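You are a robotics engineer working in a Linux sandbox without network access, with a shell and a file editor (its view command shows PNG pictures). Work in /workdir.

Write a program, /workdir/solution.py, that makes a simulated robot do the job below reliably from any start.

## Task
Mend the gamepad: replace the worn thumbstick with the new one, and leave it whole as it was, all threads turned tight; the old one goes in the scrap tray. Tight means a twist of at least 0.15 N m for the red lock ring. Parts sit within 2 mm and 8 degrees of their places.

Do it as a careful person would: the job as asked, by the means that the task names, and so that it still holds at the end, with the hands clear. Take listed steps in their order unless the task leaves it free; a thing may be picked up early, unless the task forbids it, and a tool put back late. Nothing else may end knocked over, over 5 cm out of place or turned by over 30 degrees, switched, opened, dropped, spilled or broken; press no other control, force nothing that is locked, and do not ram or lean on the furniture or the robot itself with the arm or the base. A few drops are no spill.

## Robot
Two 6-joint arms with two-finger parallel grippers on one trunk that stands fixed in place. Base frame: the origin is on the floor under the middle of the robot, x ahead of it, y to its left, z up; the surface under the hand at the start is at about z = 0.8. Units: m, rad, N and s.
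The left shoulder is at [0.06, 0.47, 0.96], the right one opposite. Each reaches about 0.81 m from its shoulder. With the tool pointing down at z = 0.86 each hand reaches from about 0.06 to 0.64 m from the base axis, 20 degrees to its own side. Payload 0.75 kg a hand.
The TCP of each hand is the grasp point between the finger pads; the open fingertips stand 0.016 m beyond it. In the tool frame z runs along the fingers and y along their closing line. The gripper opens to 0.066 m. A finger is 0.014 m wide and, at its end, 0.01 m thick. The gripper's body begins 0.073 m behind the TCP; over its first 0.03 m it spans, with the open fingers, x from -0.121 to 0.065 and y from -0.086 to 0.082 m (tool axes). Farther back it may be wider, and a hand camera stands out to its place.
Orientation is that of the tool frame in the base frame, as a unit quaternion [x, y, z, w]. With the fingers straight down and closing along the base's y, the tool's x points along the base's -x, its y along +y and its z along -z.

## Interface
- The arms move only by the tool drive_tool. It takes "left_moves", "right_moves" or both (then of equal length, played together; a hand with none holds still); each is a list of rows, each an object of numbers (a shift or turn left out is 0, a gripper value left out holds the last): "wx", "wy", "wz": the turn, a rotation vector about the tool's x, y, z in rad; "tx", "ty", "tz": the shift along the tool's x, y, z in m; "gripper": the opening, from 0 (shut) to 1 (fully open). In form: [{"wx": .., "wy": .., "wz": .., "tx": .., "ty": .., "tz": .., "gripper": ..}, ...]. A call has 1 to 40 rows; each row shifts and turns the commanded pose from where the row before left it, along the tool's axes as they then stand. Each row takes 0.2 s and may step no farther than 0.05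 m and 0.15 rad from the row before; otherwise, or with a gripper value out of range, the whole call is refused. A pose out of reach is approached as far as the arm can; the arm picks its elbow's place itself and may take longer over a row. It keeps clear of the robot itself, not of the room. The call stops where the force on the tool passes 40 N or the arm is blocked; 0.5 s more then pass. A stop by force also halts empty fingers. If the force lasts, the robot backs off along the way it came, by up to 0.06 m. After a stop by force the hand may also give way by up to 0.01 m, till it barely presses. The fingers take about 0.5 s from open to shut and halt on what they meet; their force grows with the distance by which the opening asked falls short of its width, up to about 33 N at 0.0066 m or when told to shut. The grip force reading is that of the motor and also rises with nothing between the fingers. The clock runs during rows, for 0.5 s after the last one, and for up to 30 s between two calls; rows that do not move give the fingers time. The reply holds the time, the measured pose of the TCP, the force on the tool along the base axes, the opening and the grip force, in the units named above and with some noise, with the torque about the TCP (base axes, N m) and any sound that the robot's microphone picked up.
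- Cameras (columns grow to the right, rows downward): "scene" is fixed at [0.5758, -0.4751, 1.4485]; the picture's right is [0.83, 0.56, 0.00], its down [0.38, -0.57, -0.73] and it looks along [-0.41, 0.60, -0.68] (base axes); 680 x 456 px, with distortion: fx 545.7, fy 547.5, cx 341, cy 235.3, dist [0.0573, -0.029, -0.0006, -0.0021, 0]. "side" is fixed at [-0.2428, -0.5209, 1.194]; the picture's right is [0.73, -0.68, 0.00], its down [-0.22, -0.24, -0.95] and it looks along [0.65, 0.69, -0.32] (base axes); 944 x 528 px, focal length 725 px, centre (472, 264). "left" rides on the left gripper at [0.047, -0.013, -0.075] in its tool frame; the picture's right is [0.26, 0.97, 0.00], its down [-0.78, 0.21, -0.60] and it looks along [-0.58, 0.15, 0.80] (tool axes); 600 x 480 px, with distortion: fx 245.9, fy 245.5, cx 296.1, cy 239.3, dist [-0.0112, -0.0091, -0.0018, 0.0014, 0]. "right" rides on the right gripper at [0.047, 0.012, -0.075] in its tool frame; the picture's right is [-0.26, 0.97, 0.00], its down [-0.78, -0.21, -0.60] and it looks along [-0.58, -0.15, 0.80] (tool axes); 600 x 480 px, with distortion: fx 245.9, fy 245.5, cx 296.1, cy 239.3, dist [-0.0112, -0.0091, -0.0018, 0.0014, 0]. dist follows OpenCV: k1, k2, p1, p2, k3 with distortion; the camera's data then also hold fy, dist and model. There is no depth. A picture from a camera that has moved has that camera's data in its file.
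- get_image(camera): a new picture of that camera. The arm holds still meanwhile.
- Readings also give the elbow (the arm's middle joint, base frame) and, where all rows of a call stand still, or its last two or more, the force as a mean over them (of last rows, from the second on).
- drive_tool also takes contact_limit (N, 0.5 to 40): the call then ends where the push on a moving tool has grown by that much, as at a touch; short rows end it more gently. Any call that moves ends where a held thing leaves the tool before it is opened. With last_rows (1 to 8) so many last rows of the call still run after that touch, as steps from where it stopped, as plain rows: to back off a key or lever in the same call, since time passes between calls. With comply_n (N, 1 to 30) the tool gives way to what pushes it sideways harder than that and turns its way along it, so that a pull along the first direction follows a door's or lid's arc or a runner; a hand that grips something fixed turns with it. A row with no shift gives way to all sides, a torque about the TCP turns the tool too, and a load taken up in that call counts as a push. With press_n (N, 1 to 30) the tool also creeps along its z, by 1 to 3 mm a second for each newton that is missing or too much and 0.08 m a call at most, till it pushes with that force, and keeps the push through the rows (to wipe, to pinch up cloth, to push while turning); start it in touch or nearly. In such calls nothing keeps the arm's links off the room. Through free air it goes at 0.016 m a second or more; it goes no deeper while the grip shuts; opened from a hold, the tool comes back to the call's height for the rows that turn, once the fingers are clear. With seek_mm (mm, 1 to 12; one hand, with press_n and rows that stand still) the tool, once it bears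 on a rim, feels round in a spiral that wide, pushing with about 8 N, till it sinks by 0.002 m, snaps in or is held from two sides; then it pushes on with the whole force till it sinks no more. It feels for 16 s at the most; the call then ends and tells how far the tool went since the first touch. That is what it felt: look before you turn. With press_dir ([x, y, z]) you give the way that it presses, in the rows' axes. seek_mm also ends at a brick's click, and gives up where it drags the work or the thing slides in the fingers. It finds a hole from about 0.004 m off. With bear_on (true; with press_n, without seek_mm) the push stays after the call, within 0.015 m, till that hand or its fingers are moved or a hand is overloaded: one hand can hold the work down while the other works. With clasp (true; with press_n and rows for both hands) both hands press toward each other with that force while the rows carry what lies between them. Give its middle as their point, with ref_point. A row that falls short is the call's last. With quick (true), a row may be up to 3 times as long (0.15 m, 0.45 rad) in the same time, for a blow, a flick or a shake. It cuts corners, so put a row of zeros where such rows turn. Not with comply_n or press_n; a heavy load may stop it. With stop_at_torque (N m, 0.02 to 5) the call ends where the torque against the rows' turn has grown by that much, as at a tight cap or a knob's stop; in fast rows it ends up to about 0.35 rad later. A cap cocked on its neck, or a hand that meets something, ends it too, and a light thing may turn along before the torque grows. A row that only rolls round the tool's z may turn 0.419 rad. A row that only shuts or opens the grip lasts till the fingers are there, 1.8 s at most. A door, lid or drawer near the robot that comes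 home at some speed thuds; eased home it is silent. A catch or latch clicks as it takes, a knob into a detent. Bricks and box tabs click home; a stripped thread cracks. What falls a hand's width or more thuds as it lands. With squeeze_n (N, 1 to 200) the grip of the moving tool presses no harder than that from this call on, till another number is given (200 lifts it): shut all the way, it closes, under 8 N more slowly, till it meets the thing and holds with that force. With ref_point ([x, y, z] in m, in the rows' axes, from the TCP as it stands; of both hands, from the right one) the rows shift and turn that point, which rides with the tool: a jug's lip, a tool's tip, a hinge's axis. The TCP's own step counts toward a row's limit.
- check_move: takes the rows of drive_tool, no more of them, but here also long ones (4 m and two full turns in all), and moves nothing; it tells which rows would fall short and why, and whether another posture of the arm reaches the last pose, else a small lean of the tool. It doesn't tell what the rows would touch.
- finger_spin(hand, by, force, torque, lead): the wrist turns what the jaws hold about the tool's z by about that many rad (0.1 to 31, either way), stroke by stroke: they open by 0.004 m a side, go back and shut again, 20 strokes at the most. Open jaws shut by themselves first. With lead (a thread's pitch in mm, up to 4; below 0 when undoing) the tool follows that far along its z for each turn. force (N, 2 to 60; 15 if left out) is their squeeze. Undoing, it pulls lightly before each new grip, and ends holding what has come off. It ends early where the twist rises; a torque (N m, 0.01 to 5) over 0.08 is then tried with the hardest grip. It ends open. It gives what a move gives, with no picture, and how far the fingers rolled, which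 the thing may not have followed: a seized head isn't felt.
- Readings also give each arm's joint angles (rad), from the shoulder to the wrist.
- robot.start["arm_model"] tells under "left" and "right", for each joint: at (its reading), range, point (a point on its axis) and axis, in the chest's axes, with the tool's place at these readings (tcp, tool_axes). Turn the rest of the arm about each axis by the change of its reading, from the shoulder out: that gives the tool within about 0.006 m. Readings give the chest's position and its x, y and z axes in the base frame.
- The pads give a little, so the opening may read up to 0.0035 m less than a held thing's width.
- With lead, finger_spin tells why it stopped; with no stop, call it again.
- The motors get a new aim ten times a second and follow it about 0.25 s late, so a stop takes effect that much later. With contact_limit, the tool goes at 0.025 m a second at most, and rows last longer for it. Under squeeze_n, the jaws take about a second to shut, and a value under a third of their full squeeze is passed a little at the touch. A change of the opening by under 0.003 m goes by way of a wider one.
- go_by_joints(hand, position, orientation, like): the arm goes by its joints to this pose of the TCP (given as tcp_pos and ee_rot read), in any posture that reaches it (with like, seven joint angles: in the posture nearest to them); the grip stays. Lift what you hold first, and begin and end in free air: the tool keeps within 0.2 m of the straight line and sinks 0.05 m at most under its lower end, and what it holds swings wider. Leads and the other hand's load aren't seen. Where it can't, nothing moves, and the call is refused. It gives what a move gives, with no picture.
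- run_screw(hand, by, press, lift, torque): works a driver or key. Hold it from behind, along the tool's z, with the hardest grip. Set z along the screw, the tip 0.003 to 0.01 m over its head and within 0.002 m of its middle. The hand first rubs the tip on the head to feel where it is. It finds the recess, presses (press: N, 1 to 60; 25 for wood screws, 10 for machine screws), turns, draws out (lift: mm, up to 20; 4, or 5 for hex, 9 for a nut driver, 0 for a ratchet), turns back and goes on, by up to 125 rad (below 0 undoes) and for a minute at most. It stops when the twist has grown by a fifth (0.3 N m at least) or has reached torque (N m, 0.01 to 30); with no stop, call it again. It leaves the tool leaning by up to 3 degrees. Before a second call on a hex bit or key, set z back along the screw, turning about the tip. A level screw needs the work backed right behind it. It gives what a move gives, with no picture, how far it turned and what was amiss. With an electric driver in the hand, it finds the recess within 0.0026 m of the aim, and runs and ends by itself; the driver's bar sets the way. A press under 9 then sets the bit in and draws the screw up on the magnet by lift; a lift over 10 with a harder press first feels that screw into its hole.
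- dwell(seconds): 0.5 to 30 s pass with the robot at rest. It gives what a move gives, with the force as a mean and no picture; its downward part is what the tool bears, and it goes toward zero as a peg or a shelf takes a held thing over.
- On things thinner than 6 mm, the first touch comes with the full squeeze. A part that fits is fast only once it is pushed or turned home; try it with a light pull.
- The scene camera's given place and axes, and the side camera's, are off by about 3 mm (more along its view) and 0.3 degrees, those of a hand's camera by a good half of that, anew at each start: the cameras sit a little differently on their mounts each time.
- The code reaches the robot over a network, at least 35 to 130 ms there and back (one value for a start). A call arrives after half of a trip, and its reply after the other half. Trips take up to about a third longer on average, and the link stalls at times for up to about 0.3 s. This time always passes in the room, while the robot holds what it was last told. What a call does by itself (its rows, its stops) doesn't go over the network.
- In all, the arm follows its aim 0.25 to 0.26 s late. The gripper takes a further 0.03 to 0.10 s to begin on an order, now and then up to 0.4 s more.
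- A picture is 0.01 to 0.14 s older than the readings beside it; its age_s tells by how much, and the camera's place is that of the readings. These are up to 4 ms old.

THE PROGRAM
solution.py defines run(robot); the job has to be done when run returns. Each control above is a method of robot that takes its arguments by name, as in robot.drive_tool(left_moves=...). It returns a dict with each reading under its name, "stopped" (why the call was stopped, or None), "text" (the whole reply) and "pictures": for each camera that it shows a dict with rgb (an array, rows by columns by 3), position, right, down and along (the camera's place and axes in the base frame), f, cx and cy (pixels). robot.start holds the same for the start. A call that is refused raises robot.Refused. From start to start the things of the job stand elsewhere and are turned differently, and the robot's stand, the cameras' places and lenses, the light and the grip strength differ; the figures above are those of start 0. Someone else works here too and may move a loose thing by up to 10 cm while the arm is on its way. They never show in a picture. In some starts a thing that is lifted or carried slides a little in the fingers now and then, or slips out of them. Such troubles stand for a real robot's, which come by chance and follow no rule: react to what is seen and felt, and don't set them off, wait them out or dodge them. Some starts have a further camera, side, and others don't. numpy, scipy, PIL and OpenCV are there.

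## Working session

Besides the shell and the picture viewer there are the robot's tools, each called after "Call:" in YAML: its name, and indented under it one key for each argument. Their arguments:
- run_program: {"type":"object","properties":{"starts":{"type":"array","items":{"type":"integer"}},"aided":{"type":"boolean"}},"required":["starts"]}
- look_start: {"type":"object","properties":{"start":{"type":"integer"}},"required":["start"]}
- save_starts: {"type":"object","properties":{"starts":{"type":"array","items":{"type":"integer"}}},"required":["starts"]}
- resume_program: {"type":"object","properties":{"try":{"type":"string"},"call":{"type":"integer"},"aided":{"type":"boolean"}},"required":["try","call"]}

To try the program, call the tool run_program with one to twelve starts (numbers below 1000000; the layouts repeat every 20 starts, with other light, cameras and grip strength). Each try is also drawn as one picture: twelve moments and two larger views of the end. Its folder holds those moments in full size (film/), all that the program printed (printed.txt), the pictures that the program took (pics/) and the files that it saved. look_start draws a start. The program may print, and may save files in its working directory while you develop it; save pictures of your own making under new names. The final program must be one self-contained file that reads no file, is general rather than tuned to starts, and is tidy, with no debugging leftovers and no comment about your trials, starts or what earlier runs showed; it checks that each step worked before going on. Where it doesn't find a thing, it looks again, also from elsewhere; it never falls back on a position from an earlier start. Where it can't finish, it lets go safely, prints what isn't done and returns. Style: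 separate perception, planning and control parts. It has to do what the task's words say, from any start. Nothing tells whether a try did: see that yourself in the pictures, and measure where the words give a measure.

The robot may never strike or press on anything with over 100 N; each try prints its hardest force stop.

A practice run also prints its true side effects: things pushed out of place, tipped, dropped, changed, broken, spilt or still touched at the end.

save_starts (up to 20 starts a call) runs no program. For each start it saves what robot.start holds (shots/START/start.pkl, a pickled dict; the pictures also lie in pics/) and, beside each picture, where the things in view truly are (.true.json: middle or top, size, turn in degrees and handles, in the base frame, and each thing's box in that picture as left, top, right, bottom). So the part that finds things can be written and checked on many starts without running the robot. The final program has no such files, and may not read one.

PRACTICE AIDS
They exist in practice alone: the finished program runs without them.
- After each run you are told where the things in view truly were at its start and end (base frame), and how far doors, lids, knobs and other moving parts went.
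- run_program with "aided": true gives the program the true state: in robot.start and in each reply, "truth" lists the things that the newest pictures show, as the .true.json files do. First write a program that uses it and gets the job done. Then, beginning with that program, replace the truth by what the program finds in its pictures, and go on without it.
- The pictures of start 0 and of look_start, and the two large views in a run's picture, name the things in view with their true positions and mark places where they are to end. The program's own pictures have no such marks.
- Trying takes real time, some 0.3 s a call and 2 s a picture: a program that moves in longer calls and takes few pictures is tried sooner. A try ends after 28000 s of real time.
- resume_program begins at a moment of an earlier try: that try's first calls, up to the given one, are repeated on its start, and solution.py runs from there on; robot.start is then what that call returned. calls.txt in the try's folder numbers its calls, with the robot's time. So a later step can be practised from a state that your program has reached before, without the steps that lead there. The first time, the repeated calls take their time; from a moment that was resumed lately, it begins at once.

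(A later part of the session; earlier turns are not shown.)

Call:
run_program:
  starts: [0,17,14,8]
  aided: true

```text
start 0: the program ran to its end; ended at 158 s after 77 calls; force stops 0; side effects: pad body is still touched; picture: runs/026_start0/film.png
truly, at the start (base frame, m): new thumbstick middle [0.384, 0.216, 0.82], turned 3.0 degrees; red lock ring middle [0.363, 0.121, 0.835], turned -90.0 degrees; black oval cover middle [0.363, 0.095, 0.837], turned -90.0 degrees; worn thumbstick middle [0.363, 0.121, 0.836], turned -90.0 degrees; pad scrap top [0.332, -0.153, 0.804], turned -90.0 degrees; spare part block middle [0.325, -0.057, 0.806], turned -90.0 degrees; scrap tray middle [0.332, -0.153, 0.811], turned -90.0 degrees; white gamepad middle [0.367, 0.095, 0.826], turned -90.0 degrees; repair card middle [0.444, -0.117, 0.85], turned -97.0 degrees; white trackball middle [0.47, 0.285, 0.818], turned -114.0 degrees; blue parts tray middle [0.47, 0.285, 0.808], turned -114.0 degrees; kitchen scale tare button middle [0.564, 0.335, 0.819], slid to -0.0 (shut 0.0, open 0.002); grey resin ball cup middle [0.67, 0.22, 0.806], turned -90.0 degrees; steel parts dish middle [0.6, -0.13, 0.821], turned -90.0 degrees; kitchen scale middle [0.65, 0.39, 0.809], turned -90.0 degrees; cell tester key middle [0.688, 0.092, 0.818], slid to -0.0 (shut 0.0, open 0.002)
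truly, at the end (base frame, m): new thumbstick middle [0.384, 0.216, 0.82], turned 3.0 degrees; red lock ring middle [0.362, 0.121, 0.835], turned -90.0 degrees; black oval cover middle [0.363, 0.095, 0.837], turned -90.0 degrees; worn thumbstick middle [0.362, 0.121, 0.836], turned -90.0 degrees; pad scrap top [0.332, -0.153, 0.804], turned -90.0 degrees; white gamepad middle [0.367, 0.095, 0.826], turned -90.0 degrees; spare part block middle [0.325, -0.057, 0.806], turned -90.0 degrees; white trackball middle [0.47, 0.285, 0.818], turned -114.0 degrees; blue parts tray middle [0.47, 0.285, 0.808], turned -114.0 degrees; repair card middle [0.444, -0.117, 0.85], turned -97.0 degrees; scrap tray middle [0.332, -0.153, 0.811], turned -90.0 degrees; kitchen scale tare button middle [0.564, 0.335, 0.819], slid to -0.0 (shut 0.0, open 0.002); top drawer middle [0.438, 0.03, 0.537], slid to 0.0 (shut 0.0, open 0.315); cell tester key middle [0.688, 0.092, 0.818], slid to -0.0 (shut 0.0, open 0.002); steel parts dish middle [0.6, -0.13, 0.821], turned -90.0 degrees; white battery cell middle [0.679, 0.0, 0.807], turned -90.0 degrees
truly, parts that move: kitchen scale tare button slides from 0 (shut) to 2 (open) mm: -0 at the start, -0 to -0 on the way, -0 at the end; cell tester key slides from 0 (shut) to 2 (open) mm: -0 at the start, -0 to -0 on the way, -0 at the end; sprung contact slides from 0 (shut) to 5 (open) mm: -0 at the start, -0 to -0 on the way, -0 at the end; top drawer slides from 0 (shut) to 315 (open) mm: 0 at the start, 0 to 0 on the way, 0 at the end
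remove cover: the cover did not come free
remove cover: the cover did not come free
remove cover: the cover did not come free
Traceback (most recent call last):
  File "solution.py", line 1601, in run
    try: _run(_L)
         ~~~~^^^^
  File "solution.py", line 1528, in run
    job.run()
    ~~~~~~~^^
  File "solution.py", line 1519, in run
    self.attempt(step, 3)
    ~~~~~~~~~~~~^^^^^^^^^
  File "solution.py", line 1513, in attempt
    raise Trouble("too many tries")
<run_path>.Trouble: too many tries
calls 77 pics 17 real 273 cpu 66 sim 157.7

start 17: the program ran to its end; ended at 340 s after 170 calls; force stops 0; side effects: pad ring is still touched; picture: runs/026_start17/film.png
truly, at the start (base frame, m): new thumbstick middle [0.415, -0.062, 0.82], turned 47.0 degrees; red lock ring middle [0.313, 0.021, 0.835], turned -90.0 degrees; black oval cover middle [0.313, -0.005, 0.837], turned -90.0 degrees; worn thumbstick middle [0.313, 0.021, 0.836], turned -90.0 degrees; pad scrap top [0.282, -0.253, 0.804], turned -90.0 degrees; white trackball middle [0.353, 0.219, 0.818], turned -110.0 degrees; white gamepad middle [0.317, -0.005, 0.826], turned -90.0 degrees; blue parts tray middle [0.353, 0.219, 0.808], turned -110.0 degrees; repair card middle [0.404, -0.214, 0.85], turned -93.0 degrees; spare part block middle [0.275, -0.157, 0.806], turned -90.0 degrees; scrap tray middle [0.282, -0.253, 0.811], turned -90.0 degrees; kitchen scale tare button middle [0.514, 0.235, 0.819], slid to -0.0 (shut 0.0, open 0.002); steel parts dish middle [0.55, -0.23, 0.821], turned -90.0 degrees; grey resin ball cup middle [0.62, 0.12, 0.806], turned -90.0 degrees; kitchen scale middle [0.6, 0.29, 0.809], turned -90.0 degrees; cell tester key middle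 [0.638, -0.008, 0.818], slid to -0.0 (shut 0.0, open 0.002)
truly, at the end (base frame, m): new thumbstick middle [0.415, -0.062, 0.82], turned 47.0 degrees; red lock ring middle [0.312, 0.023, 0.871], turned 87.0 degrees; black oval cover middle [0.44, 0.084, 0.806], turned -90.0 degrees; worn thumbstick middle [0.313, 0.022, 0.836], turned -89.0 degrees; pad scrap top [0.282, -0.253, 0.804], turned -90.0 degrees; white gamepad middle [0.317, -0.004, 0.826], turned -90.0 degrees; spare part block middle [0.275, -0.157, 0.806], turned -90.0 degrees; white trackball middle [0.353, 0.219, 0.818], turned -110.0 degrees; blue parts tray middle [0.353, 0.219, 0.808], turned -110.0 degrees; repair card middle [0.404, -0.214, 0.85], turned -93.0 degrees; scrap tray middle [0.282, -0.253, 0.811], turned -90.0 degrees; kitchen scale tare button middle [0.514, 0.235, 0.819], slid to -0.0 (shut 0.0, open 0.002); grey resin ball cup middle [0.62, 0.12, 0.806], turned -90.0 degrees; cell tester key middle [0.638, -0.008, 0.818], slid to -0.0 (shut 0.0, open 0.002); white battery cell middle [0.629, -0.1, 0.807], turned -90.0 degrees; cell tester middle [0.66, 0.02, 0.814], turned -90.0 degrees
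truly, parts that move: kitchen scale tare button slides from 0 (shut) to 2 (open) mm: -0 at the start, -0 to -0 on the way, -0 at the end; cell tester key slides from 0 (shut) to 2 (open) mm: -0 at the start, -0 to -0 on the way, -0 at the end; left rear paddle slides from 0 (shut) to 1 (open) mm: -0 at the start, -0 to -0 on the way, -0 at the end; sprung contact slides from 0 (shut) to 5 (open) mm: -0 at the start, -0 to -0 on the way, -0 at the end
remove ring: the lock ring did not come free
remove ring: the right arm has no clear way to the place
remove ring: the right arm has no clear way to the place
Traceback (most recent call last):
  File "solution.py", line 1601, in run
    try: _run(_L)
         ~~~~^^^^
  File "solution.py", line 1528, in run
    job.run()
    ~~~~~~~^^
  File "solution.py", line 1519, in run
    self.attempt(step, 3)
    ~~~~~~~~~~~~^^^^^^^^^
  File "solution.py", line 1513, in attempt
    raise Trouble("too many tries")
<run_path>.Trouble: too many tries
calls 170 pics 29 real 556 cpu 111 sim 337.6

start 14: the program ran to its end; ended at 252 s after 128 calls; force stops 1, the hardest at 40 N; side effects: pad ring is still touched; picture: runs/026_start14/film.png
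truly, at the start (base frame, m): new thumbstick middle [0.267, 0.079, 0.82], turned 32.0 degrees; red lock ring middle [0.363, 0.221, 0.835], turned -90.0 degrees; black oval cover middle [0.363, 0.195, 0.837], turned -90.0 degrees; worn thumbstick middle [0.363, 0.221, 0.836], turned -90.0 degrees; pad scrap top [0.332, -0.053, 0.804], turned -90.0 degrees; spare part block middle [0.325, 0.043, 0.806], turned -90.0 degrees; scrap tray middle [0.332, -0.053, 0.811], turned -90.0 degrees; repair card middle [0.452, -0.012, 0.85], turned -91.0 degrees; white trackball middle [0.383, 0.401, 0.818], turned -115.0 degrees; blue parts tray middle [0.383, 0.401, 0.808], turned -115.0 degrees; white gamepad middle [0.367, 0.195, 0.826], turned -90.0 degrees; kitchen scale tare button middle [0.564, 0.435, 0.819], slid to -0.0 (shut 0.0, open 0.002); steel parts dish middle [0.6, -0.03, 0.821], turned -90.0 degrees; grey resin ball cup middle [0.67, 0.32, 0.806], turned -90.0 degrees; kitchen scale middle [0.65, 0.49, 0.809], turned -90.0 degrees; cell tester key middle [0.688, 0.192, 0.818], slid to -0.0 (shut 0.0, open 0.002)
truly, at the end (base frame, m): new thumbstick middle [0.267, 0.079, 0.82], turned 32.0 degrees; red lock ring middle [0.364, 0.22, 0.87], turned -162.0 degrees; black oval cover middle [0.491, 0.223, 0.806], turned -90.0 degrees; worn thumbstick middle [0.363, 0.221, 0.836], turned -91.0 degrees; pad scrap top [0.332, -0.053, 0.804], turned -90.0 degrees; white gamepad middle [0.366, 0.194, 0.826], turned -91.0 degrees; white trackball middle [0.383, 0.401, 0.818], turned -115.0 degrees; blue parts tray middle [0.383, 0.401, 0.808], turned -115.0 degrees; spare part block middle [0.325, 0.043, 0.806], turned -90.0 degrees; repair card middle [0.452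, -0.012, 0.85], turned -91.0 degrees; scrap tray middle [0.332, -0.053, 0.811], turned -90.0 degrees; grey resin ball cup middle [0.67, 0.32, 0.806], turned -90.0 degrees; steel parts dish middle [0.6, -0.03, 0.821], turned -90.0 degrees; cell tester middle [0.71, 0.22, 0.814], turned -90.0 degrees; sprung contact middle [0.719, 0.245, 0.824], slid to -0.0 (shut 0.0, open 0.005); top drawer middle [0.438, 0.13, 0.537], slid to 0.0 (shut 0.0, open 0.315)
truly, parts that move: kitchen scale tare button slides from 0 (shut) to 2 (open) mm: -0 at the start, -0 to -0 on the way, -0 at the end; cell tester key slides from 0 (shut) to 2 (open) mm: -0 at the start, -0 to -0 on the way, -0 at the end; sprung contact slides from 0 (shut) to 5 (open) mm: -0 at the start, -0 to -0 on the way, -0 at the end; top drawer slides from 0 (shut) to 315 (open) mm: 0 at the start, 0 to 0 on the way, 0 at the end
remove ring: the left arm has no clear way to the place
remove ring: the left arm has no clear way to the place
remove ring: the left arm has no clear way to the place
Traceback (most recent call last):
  File "solution.py", line 1601, in run
    try: _run(_L)
         ~~~~^^^^
  File "solution.py", line 1528, in run
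    job.run()
    ~~~~~~~^^
  File "solution.py", line 1519, in run
    self.attempt(step, 3)
    ~~~~~~~~~~~~^^^^^^^^^
  File "solution.py", line 1513, in attempt
    raise Trouble("too many tries")
<run_path>.Trouble: too many tries
calls 128 pics 26 real 411 cpu 77 sim 249.9

start 8: the program ran to its end; ended at 160 s after 77 calls; force stops 0; side effects: none; picture: runs/026_start8/film.png
truly, at the start (base frame, m): new thumbstick middle [0.255, -0.1, 0.825], turned -80.0 degrees; red lock ring middle [0.313, 0.071, 0.835], turned -90.0 degrees; black oval cover middle [0.313, 0.045, 0.837], turned -90.0 degrees; worn thumbstick middle [0.313, 0.071, 0.836], turned -90.0 degrees; pad scrap top [0.282, -0.203, 0.804], turned -90.0 degrees; repair card middle [0.404, -0.16, 0.85], turned -90.0 degrees; white trackball middle [0.361, 0.188, 0.818], turned -103.0 degrees; scrap tray middle [0.282, -0.203, 0.811], turned -90.0 degrees; blue parts tray middle [0.361, 0.188, 0.808], turned -103.0 degrees; white gamepad middle [0.317, 0.045, 0.826], turned -90.0 degrees; spare part block middle [0.255, -0.1, 0.806], turned -80.0 degrees; steel parts dish middle [0.55, -0.18, 0.821], turned -90.0 degrees; kitchen scale tare button middle [0.514, 0.285, 0.819], slid to -0.0 (shut 0.0, open 0.002); grey resin ball cup middle [0.62, 0.17, 0.806], turned -90.0 degrees; cell tester key middle [0.638, 0.042, 0.818], slid to -0.0 (shut 0.0, open 0.002); white battery cell middle [0.629, -0.05, 0.807], turned -90.0 degrees
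truly, at the end (base frame, m): new thumbstick middle [0.255, -0.1, 0.825], turned -80.0 degrees; red lock ring middle [0.313, 0.072, 0.835], turned -89.0 degrees; black oval cover middle [0.313, 0.046, 0.837], turned -89.0 degrees; worn thumbstick middle [0.313, 0.072, 0.836], turned -89.0 degrees; pad scrap top [0.282, -0.203, 0.804], turned -90.0 degrees; white gamepad middle [0.317, 0.046, 0.826], turned -89.0 degrees; white trackball middle [0.361, 0.188, 0.818], turned -103.0 degrees; blue parts tray middle [0.361, 0.188, 0.808], turned -103.0 degrees; spare part block middle [0.255, -0.1, 0.806], turned -80.0 degrees; repair card middle [0.404, -0.16, 0.85], turned -90.0 degrees; scrap tray middle [0.282, -0.203, 0.811], turned -90.0 degrees; kitchen scale tare button middle [0.514, 0.285, 0.819], slid to -0.0 (shut 0.0, open 0.002); cell tester key middle [0.638, 0.042, 0.818], slid to -0.0 (shut 0.0, open 0.002); steel parts dish middle [0.55, -0.18, 0.821], turned -90.0 degrees; white battery cell middle [0.629, -0.05, 0.807], turned -90.0 degrees; grey resin ball cup middle [0.62, 0.17, 0.806], turned -90.0 degrees
truly, parts that move: kitchen scale tare button slides from 0 (shut) to 2 (open) mm: -0 at the start, -0 to -0 on the way, -0 at the end; cell tester key slides from 0 (shut) to 2 (open) mm: -0 at the start, -0 to -0 on the way, -0 at the end; left rear paddle slides from 0 (shut) to 1 (open) mm: -0 at the start, -0 to -0 on the way, -0 at the end; sprung contact slides from 0 (shut) to 5 (open) mm: -0 at the start, -0 to -0 on the way, -0 at the end
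remove cover: the cover did not come free
remove cover: the cover did not come free
remove cover: the cover did not come free
Traceback (most recent call last):
  File "solution.py", line 1601, in run
    try: _run(_L)
         ~~~~^^^^
  File "solution.py", line 1528, in run
    job.run()
    ~~~~~~~^^
  File "solution.py", line 1519, in run
    self.attempt(step, 3)
    ~~~~~~~~~~~~^^^^^^^^^
  File "solution.py", line 1513, in attempt
    raise Trouble("too many tries")
<run_path>.Trouble: too many tries
calls 77 pics 17 real 285 cpu 69 sim 160.1
```

```bash
cd /workdir; cut -c1-170 runs/026_start0/trace.txt | sed -n '18,75p'
```

```text
13    l [-56.3  38.2 263.2] h-31 l12 err [-0.2 -1.8 -0.9]  F [-4.2  6.3 -3.7] op66.3 
14  pic left
14 left pad 0.89 [-0.9 -0.6 -0.8  0.1  3.3 -0.6] miss 0.09
15    l [ 59.1  89.3 263.5] h120 l12 err [ 1.   0.6 -0.6]  F [-8.9  4.9 -5. ] op66.3 
16  pic left
16 left pad 0.79 [ 0.9 -2.2  1.7 -6.7 -5.6  2.5] miss 0.26
17    l [-26.7 -50.7 185. ] h91 l12 err [-2.5 -0.9 -0.8]  F [-5.3  9.7 -2.3] op66.3 
18  pic left
18 left pad 0.90 [ 0.1 -0.2 -0.5 -3.6 -3.8 -1.6] miss 0.52
18 find repair card 0.50 0.41 [349.2 472.3   0.1] h77.0 s0.0
18 find repair card 0.47 0.27 [-119.6  181.1   -0. ] h0.1 s0.0
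18 find repair card 0.43 0.21 [-96.  287.6   0. ] h-16.0 s0.0
18 find repair card 0.56 0.72 [  79.3 -211.9    0.4] h-6.7 s0.0
18 find scrap tray 0.66 0.75 [ -30.  -246.6   -0.4] h0.1 s0.0
18 find block 0.61 0.72 [ -38.1 -151.9   -0.1] h0.1 s0.0
18 find new thumbstick 0.72 0.88 [ 21.2 121.3  -1.4] h3.7 s0.5
18 ===== remove_cover
18 plan cover left 1.20 [ 0.   3.5 49.9] h-90.0 s180.0 [126.   45.5  18.8] h-90.0 s180.0
19    l [-24.3 -51.8 184.6] h91 l12 err [-0.2 -2.  -1.6] push0 F [-2.   0.8 -0.2] op66.3 
20    l [ 0.8  5.  83.1] h90 l1 err [ 0.8  1.5 -1.8]  F [ 8.5 -8.7 -1.7] op66.3 
21  pic left
21   fit gamepad 0.92 385 [-0.5 -0.  -0.3] h0.0 s0.1 [-0.5 -0.  -0.3  0.1  0.   0. ]
21   fit cover 0.63 369 [-0.6 -0.1 30.7] h-0.1 s1.3 [-0.6 -0.1 -0.4  0.8  1.  -0.1]
22    l [-0.6  2.9 76.2] h90 l1 err [-0.4 -0.2  1.7]  F [-6.3  7.1 -0.2] op66.3 
23  pic left
23   fit gamepad 0.92 389 [-0.5  0.3 -0.4] h0.0 s0.1 [ 0.   0.4 -0.2 -0.  -0.  -0. ]
23   fit cover 0.63 358 [-0.5  0.3 30.8] h-0.1 s0.7 [ 0.1  0.4  0.1 -0.5 -0.4  0.1]
24    l [-0.3  2.4 76.5] h90 l1 err [-0.  -0.7  1.9] push0 F [-6.4  6.8  0.1] op66.3 
25    l [ 1.7  4.1 61.9] h90 l0 err [2.  0.4 0.3]  F [ 0.9 -0.4  3.6] op66.3 
26    l [ 0.3  5.7 59.7] h90 l1 err [ 0.6  2.  -1.9]  F [ 3.6 -3.6  0.1] op66.3 
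27    l [ 0.7  3.4 62.5] h90 l1 err [ 1.  -0.3  0.9]  F [ 1.   0.9 -4. ] op66.3 
28    l [ 0.   2.5 62.3] h90 l0 err [ 0.3 -1.2  0.7]  F [ 7.5 -8.2 -2.1] op66.3 
29    l [-1.4  4.1 59.7] h90 l1 err [-1.1  0.4 -1.9]  F [ 8.  -7.5 -1.6] op66.3 
30    l [-1.3  3.9 50. ] h90 l1 err [-1.1  0.2  0.3]  F [-2.1  2.3  1.9] op66.3 
31    l [-0.4  2.7 49.2] h90 l1 err [-0.1 -1.  -0.4]  F [ 6.7 -6.7 -1.1] op66.3 
32    l [-0.6  4.3 47.8] h90 l1 err [-0.3  0.6 -1.9]  F [ 8.1 -8.9 -3.1] op66.3 
33    l [-0.3  4.7 48.1] h90 l1 err [-0.   1.  -1.6] push0 F [ 3.1 -3.9  0.4] op51.2 
34    l [-0.3  4.6 54.2] h91 l1 err [-0.4  1.1 -4.2] push2 F [ 0.9 -1.4 -7. ] op51.2 
35  pic left
35   fit cover 0.65 353 [-0.6  0.7 37.4] h0.4 s0.5 [ 0.1  0.2  1.9 -0.5 -0.3 -0.2]
35   fit gamepad 0.86 380 [-0.9  0.9  5.9] h0.6 s0.5 [-0.4  0.5  6.3  0.2  0.5  0.6]
35 TRUTH cover [ 0.  0. 43.] 1.00 0
36    l [ 0.3  5.3 48.1] h90 l1 err [0.6 0.6 0. ] push0 F [ 1.3 -1.3  1.6] op51.2 
37    l [ 0.3  5.3 47.9] h90 l1 err [ 0.6  0.6 -0.2] push0 F [ 1.1 -1.3  2.3] op64.2 
37 TROUBLE the cover did not come free
38    l [ 0.3  5.2 47.8] h90 l1 err [ 0.6  0.6 -0.3] push0 F [-0.9 -1.   1.7] op64.2 
39    l [ 1.   5.3 65.6] h91 l1 err [ 0.7  0.1 -0.1]  F [ 0.8 -1.5 -4. ] op64.2 
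40    r [-128.  -498.6  248.3] h0 l0 err [-4.4 -3.6  0.6] push0 F [1.1 0.  0.4] op66.1 
41    r [-128.5 -499.6  248.3] h-0 l1 err [-0.5 -1.  -0. ]  F [3.  1.9 2. ] op66.1 
41 plan cover left 1.18 [ 0.4  5.6 50. ] h-89.7 s179.8 [126.   45.5  18.8] h-90.0 s180.0
42    l [ 1.5  4.2 68.3] h91 l0 err [ 1.2 -1.1  2.5] push0 F [ 0.8 -1.4 -2.8] op64.2 
43    l [ 0.2  5.4 84.8] h90 l0 err [-0.2 -0.3 -0.2]  F [ 1.6 -1.5 -5. ] op64.2 
44  pic left
44   fit gamepad 0.92 380 [-0.1  1.2 -0.4] h0.4 s0.1 [ 0.8  0.4 -0.4 -0.1 -0.4 -0.2]
44   fit cover 0.63 362 [-0.1  1.2 30.6] h0.3 s1.1 [-0.5 -0.9 -0.6  0.9  0.6 -0. ]
45    l [ 1.5  5.4 77.5] h91 l1 err [1.4 0.9 3.1]  F [-5.1  4.8 -0.9] op64.2 
46    l [ 0.3  5.4 74.7] h91 l1 err [0.2 0.9 0.3]  F [-4.9  7.4 -0.1] op64.2 
47  pic left
```

```bash
cd /workdir; cut -c1-170 runs/026_start14/trace.txt | sed -n '24,215p'
```

```text
17    l [ -9.6 -67.  183.8] h91 l12 err [ 0.1 -2.8 -2.1]  F [-4.3  6.8 -1.2] op66.0 
18  pic left
18 left pad 0.89 [ 0.3  0.3 -0.5 -2.5  3.3 -1. ] miss 0.63
18 find repair card 0.51 0.48 [349.  467.    0.1] h79.7 s0.0
18 find repair card 0.43 0.10 [-97.8 167.1  -0. ] h-8.9 s0.0
18 find repair card 0.41 0.08 [-99.1  21.9   0. ] h40.4 s0.0
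18 find scrap tray 0.70 0.80 [ -29.6 -249.3   -0.5] h-0.2 s0.0
18 find block 0.57 0.69 [ -38.5 -151.9   -0.1] h-0.1 s0.0
18 find new thumbstick 0.63 0.74 [ -95.6 -115.6   -0.4] h32.7 s0.2
18 ===== remove_cover
18 plan cover left 1.21 [ 0.   3.5 49.9] h-90.0 s180.0 [126.   45.5  18.8] h-90.0 s180.0
19    l [ -8.5 -68.3 183.7] h91 l12 err [ 1.8 -3.8 -2.6] push0 F [-1.2  2.1  0.4] op66.0 
20    l [ 1.6  4.  86.1] h90 l0 err [1.6 0.5 1.2]  F [ 6.3 -5.4 -2.1] op66.0 
21  pic left
21   fit gamepad 0.85 433 [-1.1 -0.1  0.1] h0.0 s0.2 [-1.1 -0.1  0.1 -0.2  0.1  0. ]
21   fit cover 0.67 366 [-1.1 -0.1 31. ] h-0.1 s1.3 [-1.1 -0.1 -0.1  0.5  1.2 -0.1]
22    l [-2.   4.1 75. ] h90 l2 err [-1.2  0.8  0.2]  F [-3.5  3.3  0.6] op66.0 
23    l [-0.3  2.9 74.6] h90 l1 err [ 0.4 -0.4 -0.2]  F [-3.5  1.8  0.5] op66.0 
24  pic left
24   fit gamepad 0.91 388 [-1.1 -0.2  0.1] h-0.0 s0.2 [ 0.  -0.1 -0.  -0.  -0.1 -0. ]
24   fit cover 0.68 368 [-1.1 -0.1 31.3] h-0.2 s0.7 [ 0.  -0.1  0.3 -0.6 -0.5 -0. ]
25    l [-0.   2.7 74.7] h90 l1 err [ 0.7 -0.6 -0.1] push0 F [-2.8  2.1  0.4] op66.0 
26    l [-0.3  2.8 65. ] h90 l1 err [ 0.6 -0.6  2.9]  F [ 1.2 -0.2  2.4] op66.0 
27    l [-0.2  3.1 62.9] h90 l0 err [ 0.6 -0.3  0.9]  F [ 1.2 -1.5  3.4] op66.0 
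28    l [-1.3  4.2 49.7] h90 l1 err [-0.4  0.8 -0.4]  F [ 0.8 -0.2  3.5] op66.0 
29    l [-1.3  4.2 49.4] h90 l1 err [-0.5  0.8 -0.7]  F [-6.4  4.4  1.2] op66.0 
30    l [-0.4  3.7 49.5] h90 l1 err [ 0.4  0.3 -0.6]  F [-5.6  4.7  0.3] op66.0 
31    l [-0.1  2.8 49.6] h90 l1 err [ 0.7 -0.6 -0.5] push0 F [-2.   1.5  0.6] op51.2 
32 HEARD pop
32    l [-0.4  1.9 58.1] h91 l1 err [-0.8  0.1 -1.3] push2 F [ 3.1 -2.3 -4.8] op51.2 
33  pic left
33   fit cover 0.66 348 [-0.8 -1.1 39.9] h0.8 s0.6 [ 0.1  1.2  1.1 -0.3 -0.8  0.2]
33   fit gamepad 0.86 372 [-1.1 -0.   0.1] h0.4 s0.2 [-0.1  0.1 -0.  -0.   0.   0.4]
33 TRUTH cover [ 0. -1. 45.] 1.00 0
34    l [-1.5  2.3 58.3] h91 l1 err [-0.7 -0.1  0.7]  F [ 7.  -6.7 -1.9] op51.2 
35    l [-1.4  2.2 58.2] h91 l1 err [-0.6 -0.2  0.6]  F [ 2.2 -2.6  1.5] op51.2 
36    l [-0.5  3.3 76.2] h90 l1 err [ 0.3  0.9 -1.4]  F [ 1.5 -1.3 -5.4] op51.2 
37    l [-0.4  3.1 76.5] h90 l1 err [ 0.1 -0.1  0.3]  F [ 1.8 -1.9 -5.4] op51.2 
38  pic left
38   fit cover 0.78 375 [-0.8  0.2 58.5] h0.4 s0.5 [ 0.   0.   0.  -0.1  0.  -0. ]
39    l [124.8  30.8  65.5] h90 l1 err [-1.4 -1.3 -0.2]  F [-8.6  3.7 -0.3] op51.2 
40  pic left
40   fit cover 0.95 447 [123.9  27.8  47.3] h0.3 s0.6 [-0.  -0.  -0.1  0.1  0.4 -0. ]
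41    l [127.1  32.   26. ] h90 l0 err [ 1.  -0.2  0.2]  F [0.2 0.  2.7] op51.2 
42  pic left
42   fit cover 0.66 446 [126.6  28.9   7.2] h-0.1 s0.5 [ 0.  -0.   0.1 -0.1 -0.3  0.1]
42 TRUTH cover [128.  28.  14.] 0.00 0
43    l [126.5  32.7  17.4] h90 l1 err [ 1.3 -0.5  2.7] push-2 F [ 3.  -1.5 10.1] op51.2 
44    l [125.4  33.5  15.3] h90 l1 err [0.2 0.3 0.6] push0 F [ 1.4 -0.8  5. ] op64.3 
45    l [125.8  34.   36.4] h91 l2 err [ 0.4  0.5 -3.9]  F [ 1.5 -1.  -5.3] op64.1 
45 TRUTH cover [128.  28.   6.] 0.00 0
46  pic left
46   fit cover 0.68 409 [126.3  29.5  -0.5] h0.1 s0.8 [-0.1 -1.  -0.2 -0.4  0.6 -0.2]
47    l [126.2  33.6  60. ] h91 l2 err [ 0.3  0.8 -2.1]  F [ 1.7 -1.8 -5.3] op64.1 
47 ===== remove_ring
48    l [126.5  33.4  61. ] h91 l2 err [ 0.6  0.6 -1.1] push0 F [ 0.6 -1.  -5.5] op56.0 
49    l [27.3 22.2 90.7] h-109 l1 err [28.6 -3.9 10.5]  F [ 5.7 -4.5 -1.9] op56.0 
50    l [-2.  26.5 82.1] h-162 l0 err [-0.7  0.3  1.9]  F [-1.8  1.3  1. ] op56.0 
51  pic left
51   fit gamepad 0.84 573 [-0.9 -0.8 -0.7] h0.5 s0.2 [ 0.3 -0.8 -0.8  0.   0.1  0.1]
51   fit lock ring 0.87 139 [-1.2 25.1 29.9] h0.2 s0.9 [ 0.1 -0.9 -1.5  1.  -0.4 -0.1]
52    l [-0.4 25.2 66.6] h-161 l0 err [ 0.6 -0.1  3.2]  F [ 1.6 -0.5  3. ] op56.0 
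53    l [-0.7 26.4 63.4] h-161 l0 err [ 0.2  1.1 -0. ]  F [ 0.  -0.4  2.6] op56.0 
54  pic left
54   fit gamepad 0.85 584 [-0.7 -1.1  0. ] h0.4 s0.2 [ 0.2 -0.3  0.8 -0.  -0.1 -0. ]
54   fit lock ring 0.84 147 [-1.  24.9 30.6] h3.6 s0.2 [ 0.2 -0.3  0.7 -0.7  0.2  3.4]
54 offset 0.29 -0.79 0.01
55    l [-2.5 25.8 60.5] h-162 l0 err [-1.8  0.7 -1.6]  F [-3.8  2.8  0.1] op56.0 
56    l [-0.9 24.2 62.3] h-162 l0 err [-0.1 -0.8  0.1]  F [ 1.7 -1.2 -4.4] op56.0 
57    l [-0.3 23.8 50.4] h-162 l0 err [ 0.5 -1.3  0.3]  F [-0.1 -1.4  3.5] op56.0 
58    l [-0.3 23.9 50.1] h-162 l0 err [ 0.5 -1.2 -0.1]  F [-2.   1.   1.9] op56.0 
59    l [-1.  24.8 50.3] h-162 l0 err [-0.2 -0.3  0.1]  F [-3.1  2.9  1.8] op56.1 
60    l [ 0.  25.9 50.3] h-162 l0 err [0.8 0.8 0.1] push0 F [-4.4  3.9  1.7] op43.4 
61    l [-0.1 26.3 52.4] h90 l0 err [-1.5  0.4 -0.4] push3 F [ 2.8 -2.2 -6.8] op43.4 
62    l [ 1.5 25.8 54.4] h90 l0 err [ 0.1 -0.1  1.7] push0 F [ 0.5 -1.1 -4.8] op56.5 
63    l [ 0.3 27.2 69.3] h91 l0 err [-1.2  1.4  0.9]  F [ 0.8  0.  -5.3] op56.5 
63 TRUTH lock ring [ 0. 25. 36.] 252.00 0
64    l [ 0.9 27.  70.3] h91 l0 err [-0.6  1.2  1.9] push0 F [ 1.3  0.3 -3.9] op56.5 
65    l [ 3.9 24.5 74. ] h-161 l0 err [ 3.4 -1.1  3.7]  F [ 2.3 -1.6 -2.4] op56.5 
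66    l [-0.4 25.3 62.7] h-162 l0 err [ 0.3  0.2 -1.4]  F [ 1.5 -0.3  2.3] op56.5 
67  pic left
67   fit gamepad 0.87 570 [-0.  -1.8 -0. ] h0.3 s0.3 [ 0.6 -0.7 -0.1 -0.   0.  -0.1]
67   fit lock ring 0.83 153 [-0.3 24.3 31.6] h6.4 s0.2 [ 0.7 -0.7  1.1  0.1 -0.   2.8]
67 offset 0.25 0.34 0.01
68    l [-0.2 24.6 61.8] h-162 l0 err [-0.2  0.1 -0.6]  F [ 5.9 -5.3 -3. ] op56.5 
69    l [-0.1 26.  50.3] h-162 l0 err [-0.1  1.6 -0.2]  F [ 0.3 -1.3 10.5] op55.8 
70    l [-0.2 26.  50.3] h-162 l0 err [-0.2  1.6 -0.2]  F [-4.6  4.1  7.8] op56.1 
71    l [-0.4 25.7 50.3] h-162 l0 err [-0.4  1.3 -0.2]  F [-4.8  5.6  7.8] op56.1 
72    l [ 0.2 25.1 50.3] h-161 l0 err [ 0.2  0.6 -0.2] push0 F [-5.2  4.3  4.8] op43.6 
73    l [ 0.1 26.  51.4] h91 l0 err [-1.5  1.  -1.3] push3 F [-2.8  2.8 -5.7] op43.6 
74    l [ 2.6 23.1 53.9] h91 l1 err [ 1.  -1.9  1.1] push0 F [ 1.2 -0.6 -3.3] op56.3 
75    l [ 3.5 21.1 68.1] h92 l1 err [ 0.9 -2.   0.2]  F [ 0.8 -0.6 -4.8] op56.3 
75 TRUTH lock ring [ 1. 25. 38.] 144.00 0
76    l [ 3.6 21.  68.5] h92 l1 err [ 1.  -2.1  0.6] push0 F [ 1.8  0.2 -5.2] op56.3 
77    l [ 3.6 17.4 71.2] h-161 l1 err [ 0.3 -2.2  2.7]  F [ 1.7  0.1 -3.6] op56.3 
78    l [-1.8 23.5 62.5] h-162 l0 err [-1.8 -0.9 -1.9]  F [ 0.3 -0.1  3.9] op56.3 
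79    l [-0.  24.9 63. ] h-162 l0 err [-0.   0.5 -1.4]  F [ 5.7 -4.5 -2.6] op56.3 
80  pic left
80   fit gamepad 0.86 558 [ 0.4 -1.9  0.1] h-0.3 s0.2 [ 0.4 -0.1  0.1  0.  -0.  -0.6]
80   fit lock ring 0.80 152 [ 0.3 24.1 32.7] h7.1 s0.4 [ 0.6 -0.2  1.1  0.2  0.3  0.7]
80 offset 0.29 1.36 0.01
81    l [ 1.  24.6 62.5] h-162 l0 err [ 0.3  0.3 -1. ]  F [-5.6  4.4  0.1] op56.3 
82    l [ 0.7 24.5 51.4] h-162 l0 err [ 0.1  0.2 -0.2]  F [-0.3 -0.4  3.1] op56.3 
83    l [ 0.7 25.3 51. ] h-161 l0 err [ 0.1  1.  -0.6] push0 F [-2.2  2.7  5.8] op43.7 
84    l [ 0.7 25.5 53.3] h91 l0 err [-1.4  0.2 -0.1] push3 F [-1.8  1.5 -4.4] op43.7 
85    l [ 1.8 25.1 53.6] h91 l0 err [-0.4 -0.2  0.1] push0 F [ 2.7 -0.7 -2.6] op56.9 
86    l [ 1.  26.8 65.9] h91 l0 err [-0.8  1.7 -1.6]  F [ 0.2 -1.7 -4.1] op56.9 
86 TRUTH lock ring [ 1. 25. 38.] 36.00 0
87    l [ 1.  26.8 66.4] h91 l0 err [-0.8  1.7 -1.2] push0 F [ 0.8 -0.9 -5. ] op56.9 
88    l [ 3.4 23.4 70.8] h-161 l1 err [ 2.8 -2.   4.4]  F [ 4.  -3.2 -2.2] op56.9 
89    l [-2.6 24.5 63.1] h-162 l0 err [-3.2  0.2 -2.4]  F [-0.4 -0.1  2.4] op56.9 
90    l [-1.3 24.1 63.9] h-162 l0 err [-2.  -0.2 -1.6]  F [-2.9  1.9 -0.7] op56.9 
91    l [ 0.2 23.8 64.5] h-162 l0 err [-0.4 -0.6 -1. ]  F [ 3.6 -2.5 -3.1] op56.9 
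92  pic left
92   fit gamepad 0.87 558 [ 0.1 -2.3  0.1] h-0.6 s0.3 [-0.3 -0.4  0.  -0.   0.  -0.3]
92   fit lock ring 0.79 151 [ 0.3 23.7 33.7] h5.5 s0.5 [-0.1 -0.4  1.   0.1  0.1 -1.6]
92 offset 0.25 2.29 0.01
93    l [ 1.1 24.5 64.7] h-162 l0 err [0.6 0.6 0.2]  F [ 2.1 -2.7 -4.1] op56.9 
94    l [ 1.9 25.  53.6] h-162 l0 err [1.4 1.1 1.1]  F [-2.2  1.6  2.2] op56.9 
95    l [-0.5 25.9 51.7] h-162 l1 err [-1.1  2.  -0.8]  F [-4.4  4.1  0.6] op56.9 
96    l [ 0.7 22.6 52.6] h-162 l0 err [ 0.2 -1.3  0.1]  F [-0.5 -0.4 -3.1] op56.9 
97    l [ 2.3 25.2 53. ] h-161 l0 err [1.7 1.3 0.5] push0 F [-1.1  4.1  0. ] op43.5 
98    l [ 3.  24.4 56.5] h91 l0 err [-0.6 -0.8  0.9] push3 F [ 0.9 -1.4 -3.7] op43.5 
99    l [ 3.9 24.3 57. ] h91 l0 err [ 0.3 -0.9  1.4] push0 F [ 0.4 -0.5 -4.7] op56.6 
100    l [ 4.8 23.9 71.3] h91 l0 err [ 0.9 -0.4  0.3]  F [ 1.  -0.8 -5.5] op56.6 
100 TRUTH lock ring [ 4. 25. 40.] -75.00 5
101    l [ 4.8 23.9 71.6] h91 l0 err [ 0.  -0.   0.3]  F [ 0.9 -0.1 -5.3] op56.6 
101 plan lock ring left 1.17 [ 0.  27.1 52.5] h-84.5 s179.5 [117.5 138.   18.8] h180.0 s180.0
102    l [ 6.  22.8 74.4] h91 l0 err [ 1.2 -1.1  3.1] push0 F [ 0.5  0.3 -3.6] op65.9 
103    l [ 2.4 26.6 87.8] h95 l0 err [ 2.4 -0.5  0.3]  F [ 7.3 -4.1 -2.4] op65.9 
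104  pic left
104   fit gamepad 0.94 543 [-0.7 -0.9  0. ] h-1.4 s0.1 [-0.8  1.4 -0.1  0.2 -0.2 -0.7]
104   fit lock ring 0.93 140 [ 2.8 25.3 34.8] h6.0 s3.7 [ 2.7  1.4  1.1 -1.2  3.3  0.6]
105    l [ 3.1 31.7 77.9] h96 l4 err [-0.5  2.5 -0.5]  F [-4.9  3.8 -0.3] op65.9 
106    l [ 3.7 28.8 77.5] h96 l4 err [ 0.  -0.4 -0.9]  F [-4.9  3.5  0.8] op65.9 
107  pic left
107   fit gamepad 0.92 542 [-0.9 -0.8  0.1] h-1.4 s0.1 [-0.2  0.1  0.1 -0.  -0.  -0. ]
107   fit lock ring 0.92 151 [ 2.6 25.4 34.8] h6.0 s3.6 [-0.3  0.1  0.   0.5 -0.  -0.1]
108    l [ 4.1 28.  77.8] h96 l4 err [ 0.5 -1.2 -0.7] push0 F [-3.3  1.9  1.4] op57.0 
109    l [ 2.9 27.4 66.6] h96 l3 err [-0.5 -1.8  1.1]  F [1.1 0.  3.1] op57.0 
110    l [ 3.4 28.5 65.5] h96 l3 err [ 0.1 -0.7 -0. ]  F [-2.6  0.6  1.4] op57.0 
111    l [ 4.1 29.8 54.1] h96 l4 err [0.8 0.7 0.5]  F [-0.3  0.   3.3] op57.0 
112    l [ 3.5 29.1 53.5] h96 l4 err [ 0.1 -0.  -0.1]  F [ 3.8 -2.4 -0.9] op57.0 
113    l [ 0.6 27.8 53. ] h96 l4 err [-2.7 -1.3 -0.6] push0 F [-1.3  0.6  0.1] op43.6 
114    l [-0.5 27.8 60.1] h96 l4 err [-1.5  1.  -2.5] push2 F [ 2.2 -0.5 -5.9] op43.6 
115  pic left
115   fit lock ring 0.86 154 [-1.9 25.1 44.4] h6.0 s1.3 [ 0.2  1.6  3.1 -0.2 -3.   0. ]
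115   fit gamepad 0.91 480 [-1.1 -0.3  0.3] h-1.4 s0.2 [-0.2  0.5  0.2 -0.1  0.2 -0. ]
115 TRUTH lock ring [-1. 25. 49.] -72.00 2
116    l [-0.6 28.1 59.9] h96 l5 err [-1.   0.4 -0.2]  F [-3.6  2.1  0.9] op43.6 
117    l [-0.  28.  59.1] h96 l5 err [-0.4  0.2 -1. ]  F [-6.2  3.9  0.2] op43.6 
118    l [ 0.4 28.7 77.9] h96 l5 err [ 0.   0.9 -2.1]  F [ 0.4 -1.1 -4.9] op43.6 
119    l [ 0.6 28.4 79.2] h96 l5 err [ 0.2 -0.2  1.3]  F [ 3.1 -1.9 -3.7] op43.6 
120  pic left
120   fit lock ring 0.73 187 [-0.5 25.  63.9] h7.7 s1.7 [ 0.3 -0.5  0.8 -0.6  0.1  1.4]
120 TROUBLE the left arm has no clear way to the place
121    l [ 0.6 28.2 79.8] h96 l5 err [0.5 0.8 1.1]  F [ 3.2 -1.6 -2.9] op43.6 
122    r [-136.4 -599.6  254.6] h0 l1 err [-3.6 -2.1  2.6] push0 F [-0.8 -0.2 -0.2] op66.1 
123    r [-137.5 -600.1  255.6] h0 l1 err [-1.2 -0.6  1. ]  F [4.3 1.3 2.6] op66.1 
124  pic left
124   fit lock ring 0.74 186 [ 0.2 24.9 65.1] h7.8 s1.9 [-0.   0.  -0.1  0.3  0.4  0.1]
124 TROUBLE the left arm has no clear way to the place
125    l [ 1.2 28.1 80.9] h96 l4 err [0.5 0.9 0.9]  F [ 2.7 -1.9 -2.5] op43.6 
126    r [-137.9 -600.3  255. ] h0 l1 err [-1.6 -0.8  0.3] push0 F [3.4 1.6 0.3] op66.1 
127    r [-138.1 -600.4  255.2] h0 l1 err [-0.2 -0.1  0.2]  F [3.7 2.6 3. ] op66.1 
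128  pic left
128   fit lock ring 0.74 187 [ 0.5 24.7 66. ] h8.9 s1.7 [-0.1  0.1 -0.1 -0.  -0.   0.9]
128 TROUBLE the left arm has no clear way to the place
Traceback (most recent call last):
  File "solution.py", line 1601, in run
    try: _run(_L)
         ~~~~^^^^
  File "solution.py", line 1528, in run
    job.run()
    ~~~~~~~^^
  File "solution.py", line 1519, in run
    self.attempt(step, 3)
    ~~~~~~~~~~~~^^^^^^^^^
  File "solution.py", line 1513, in attempt
    raise Trouble("too many tries")
<run_path>.Trouble: too many tries
```

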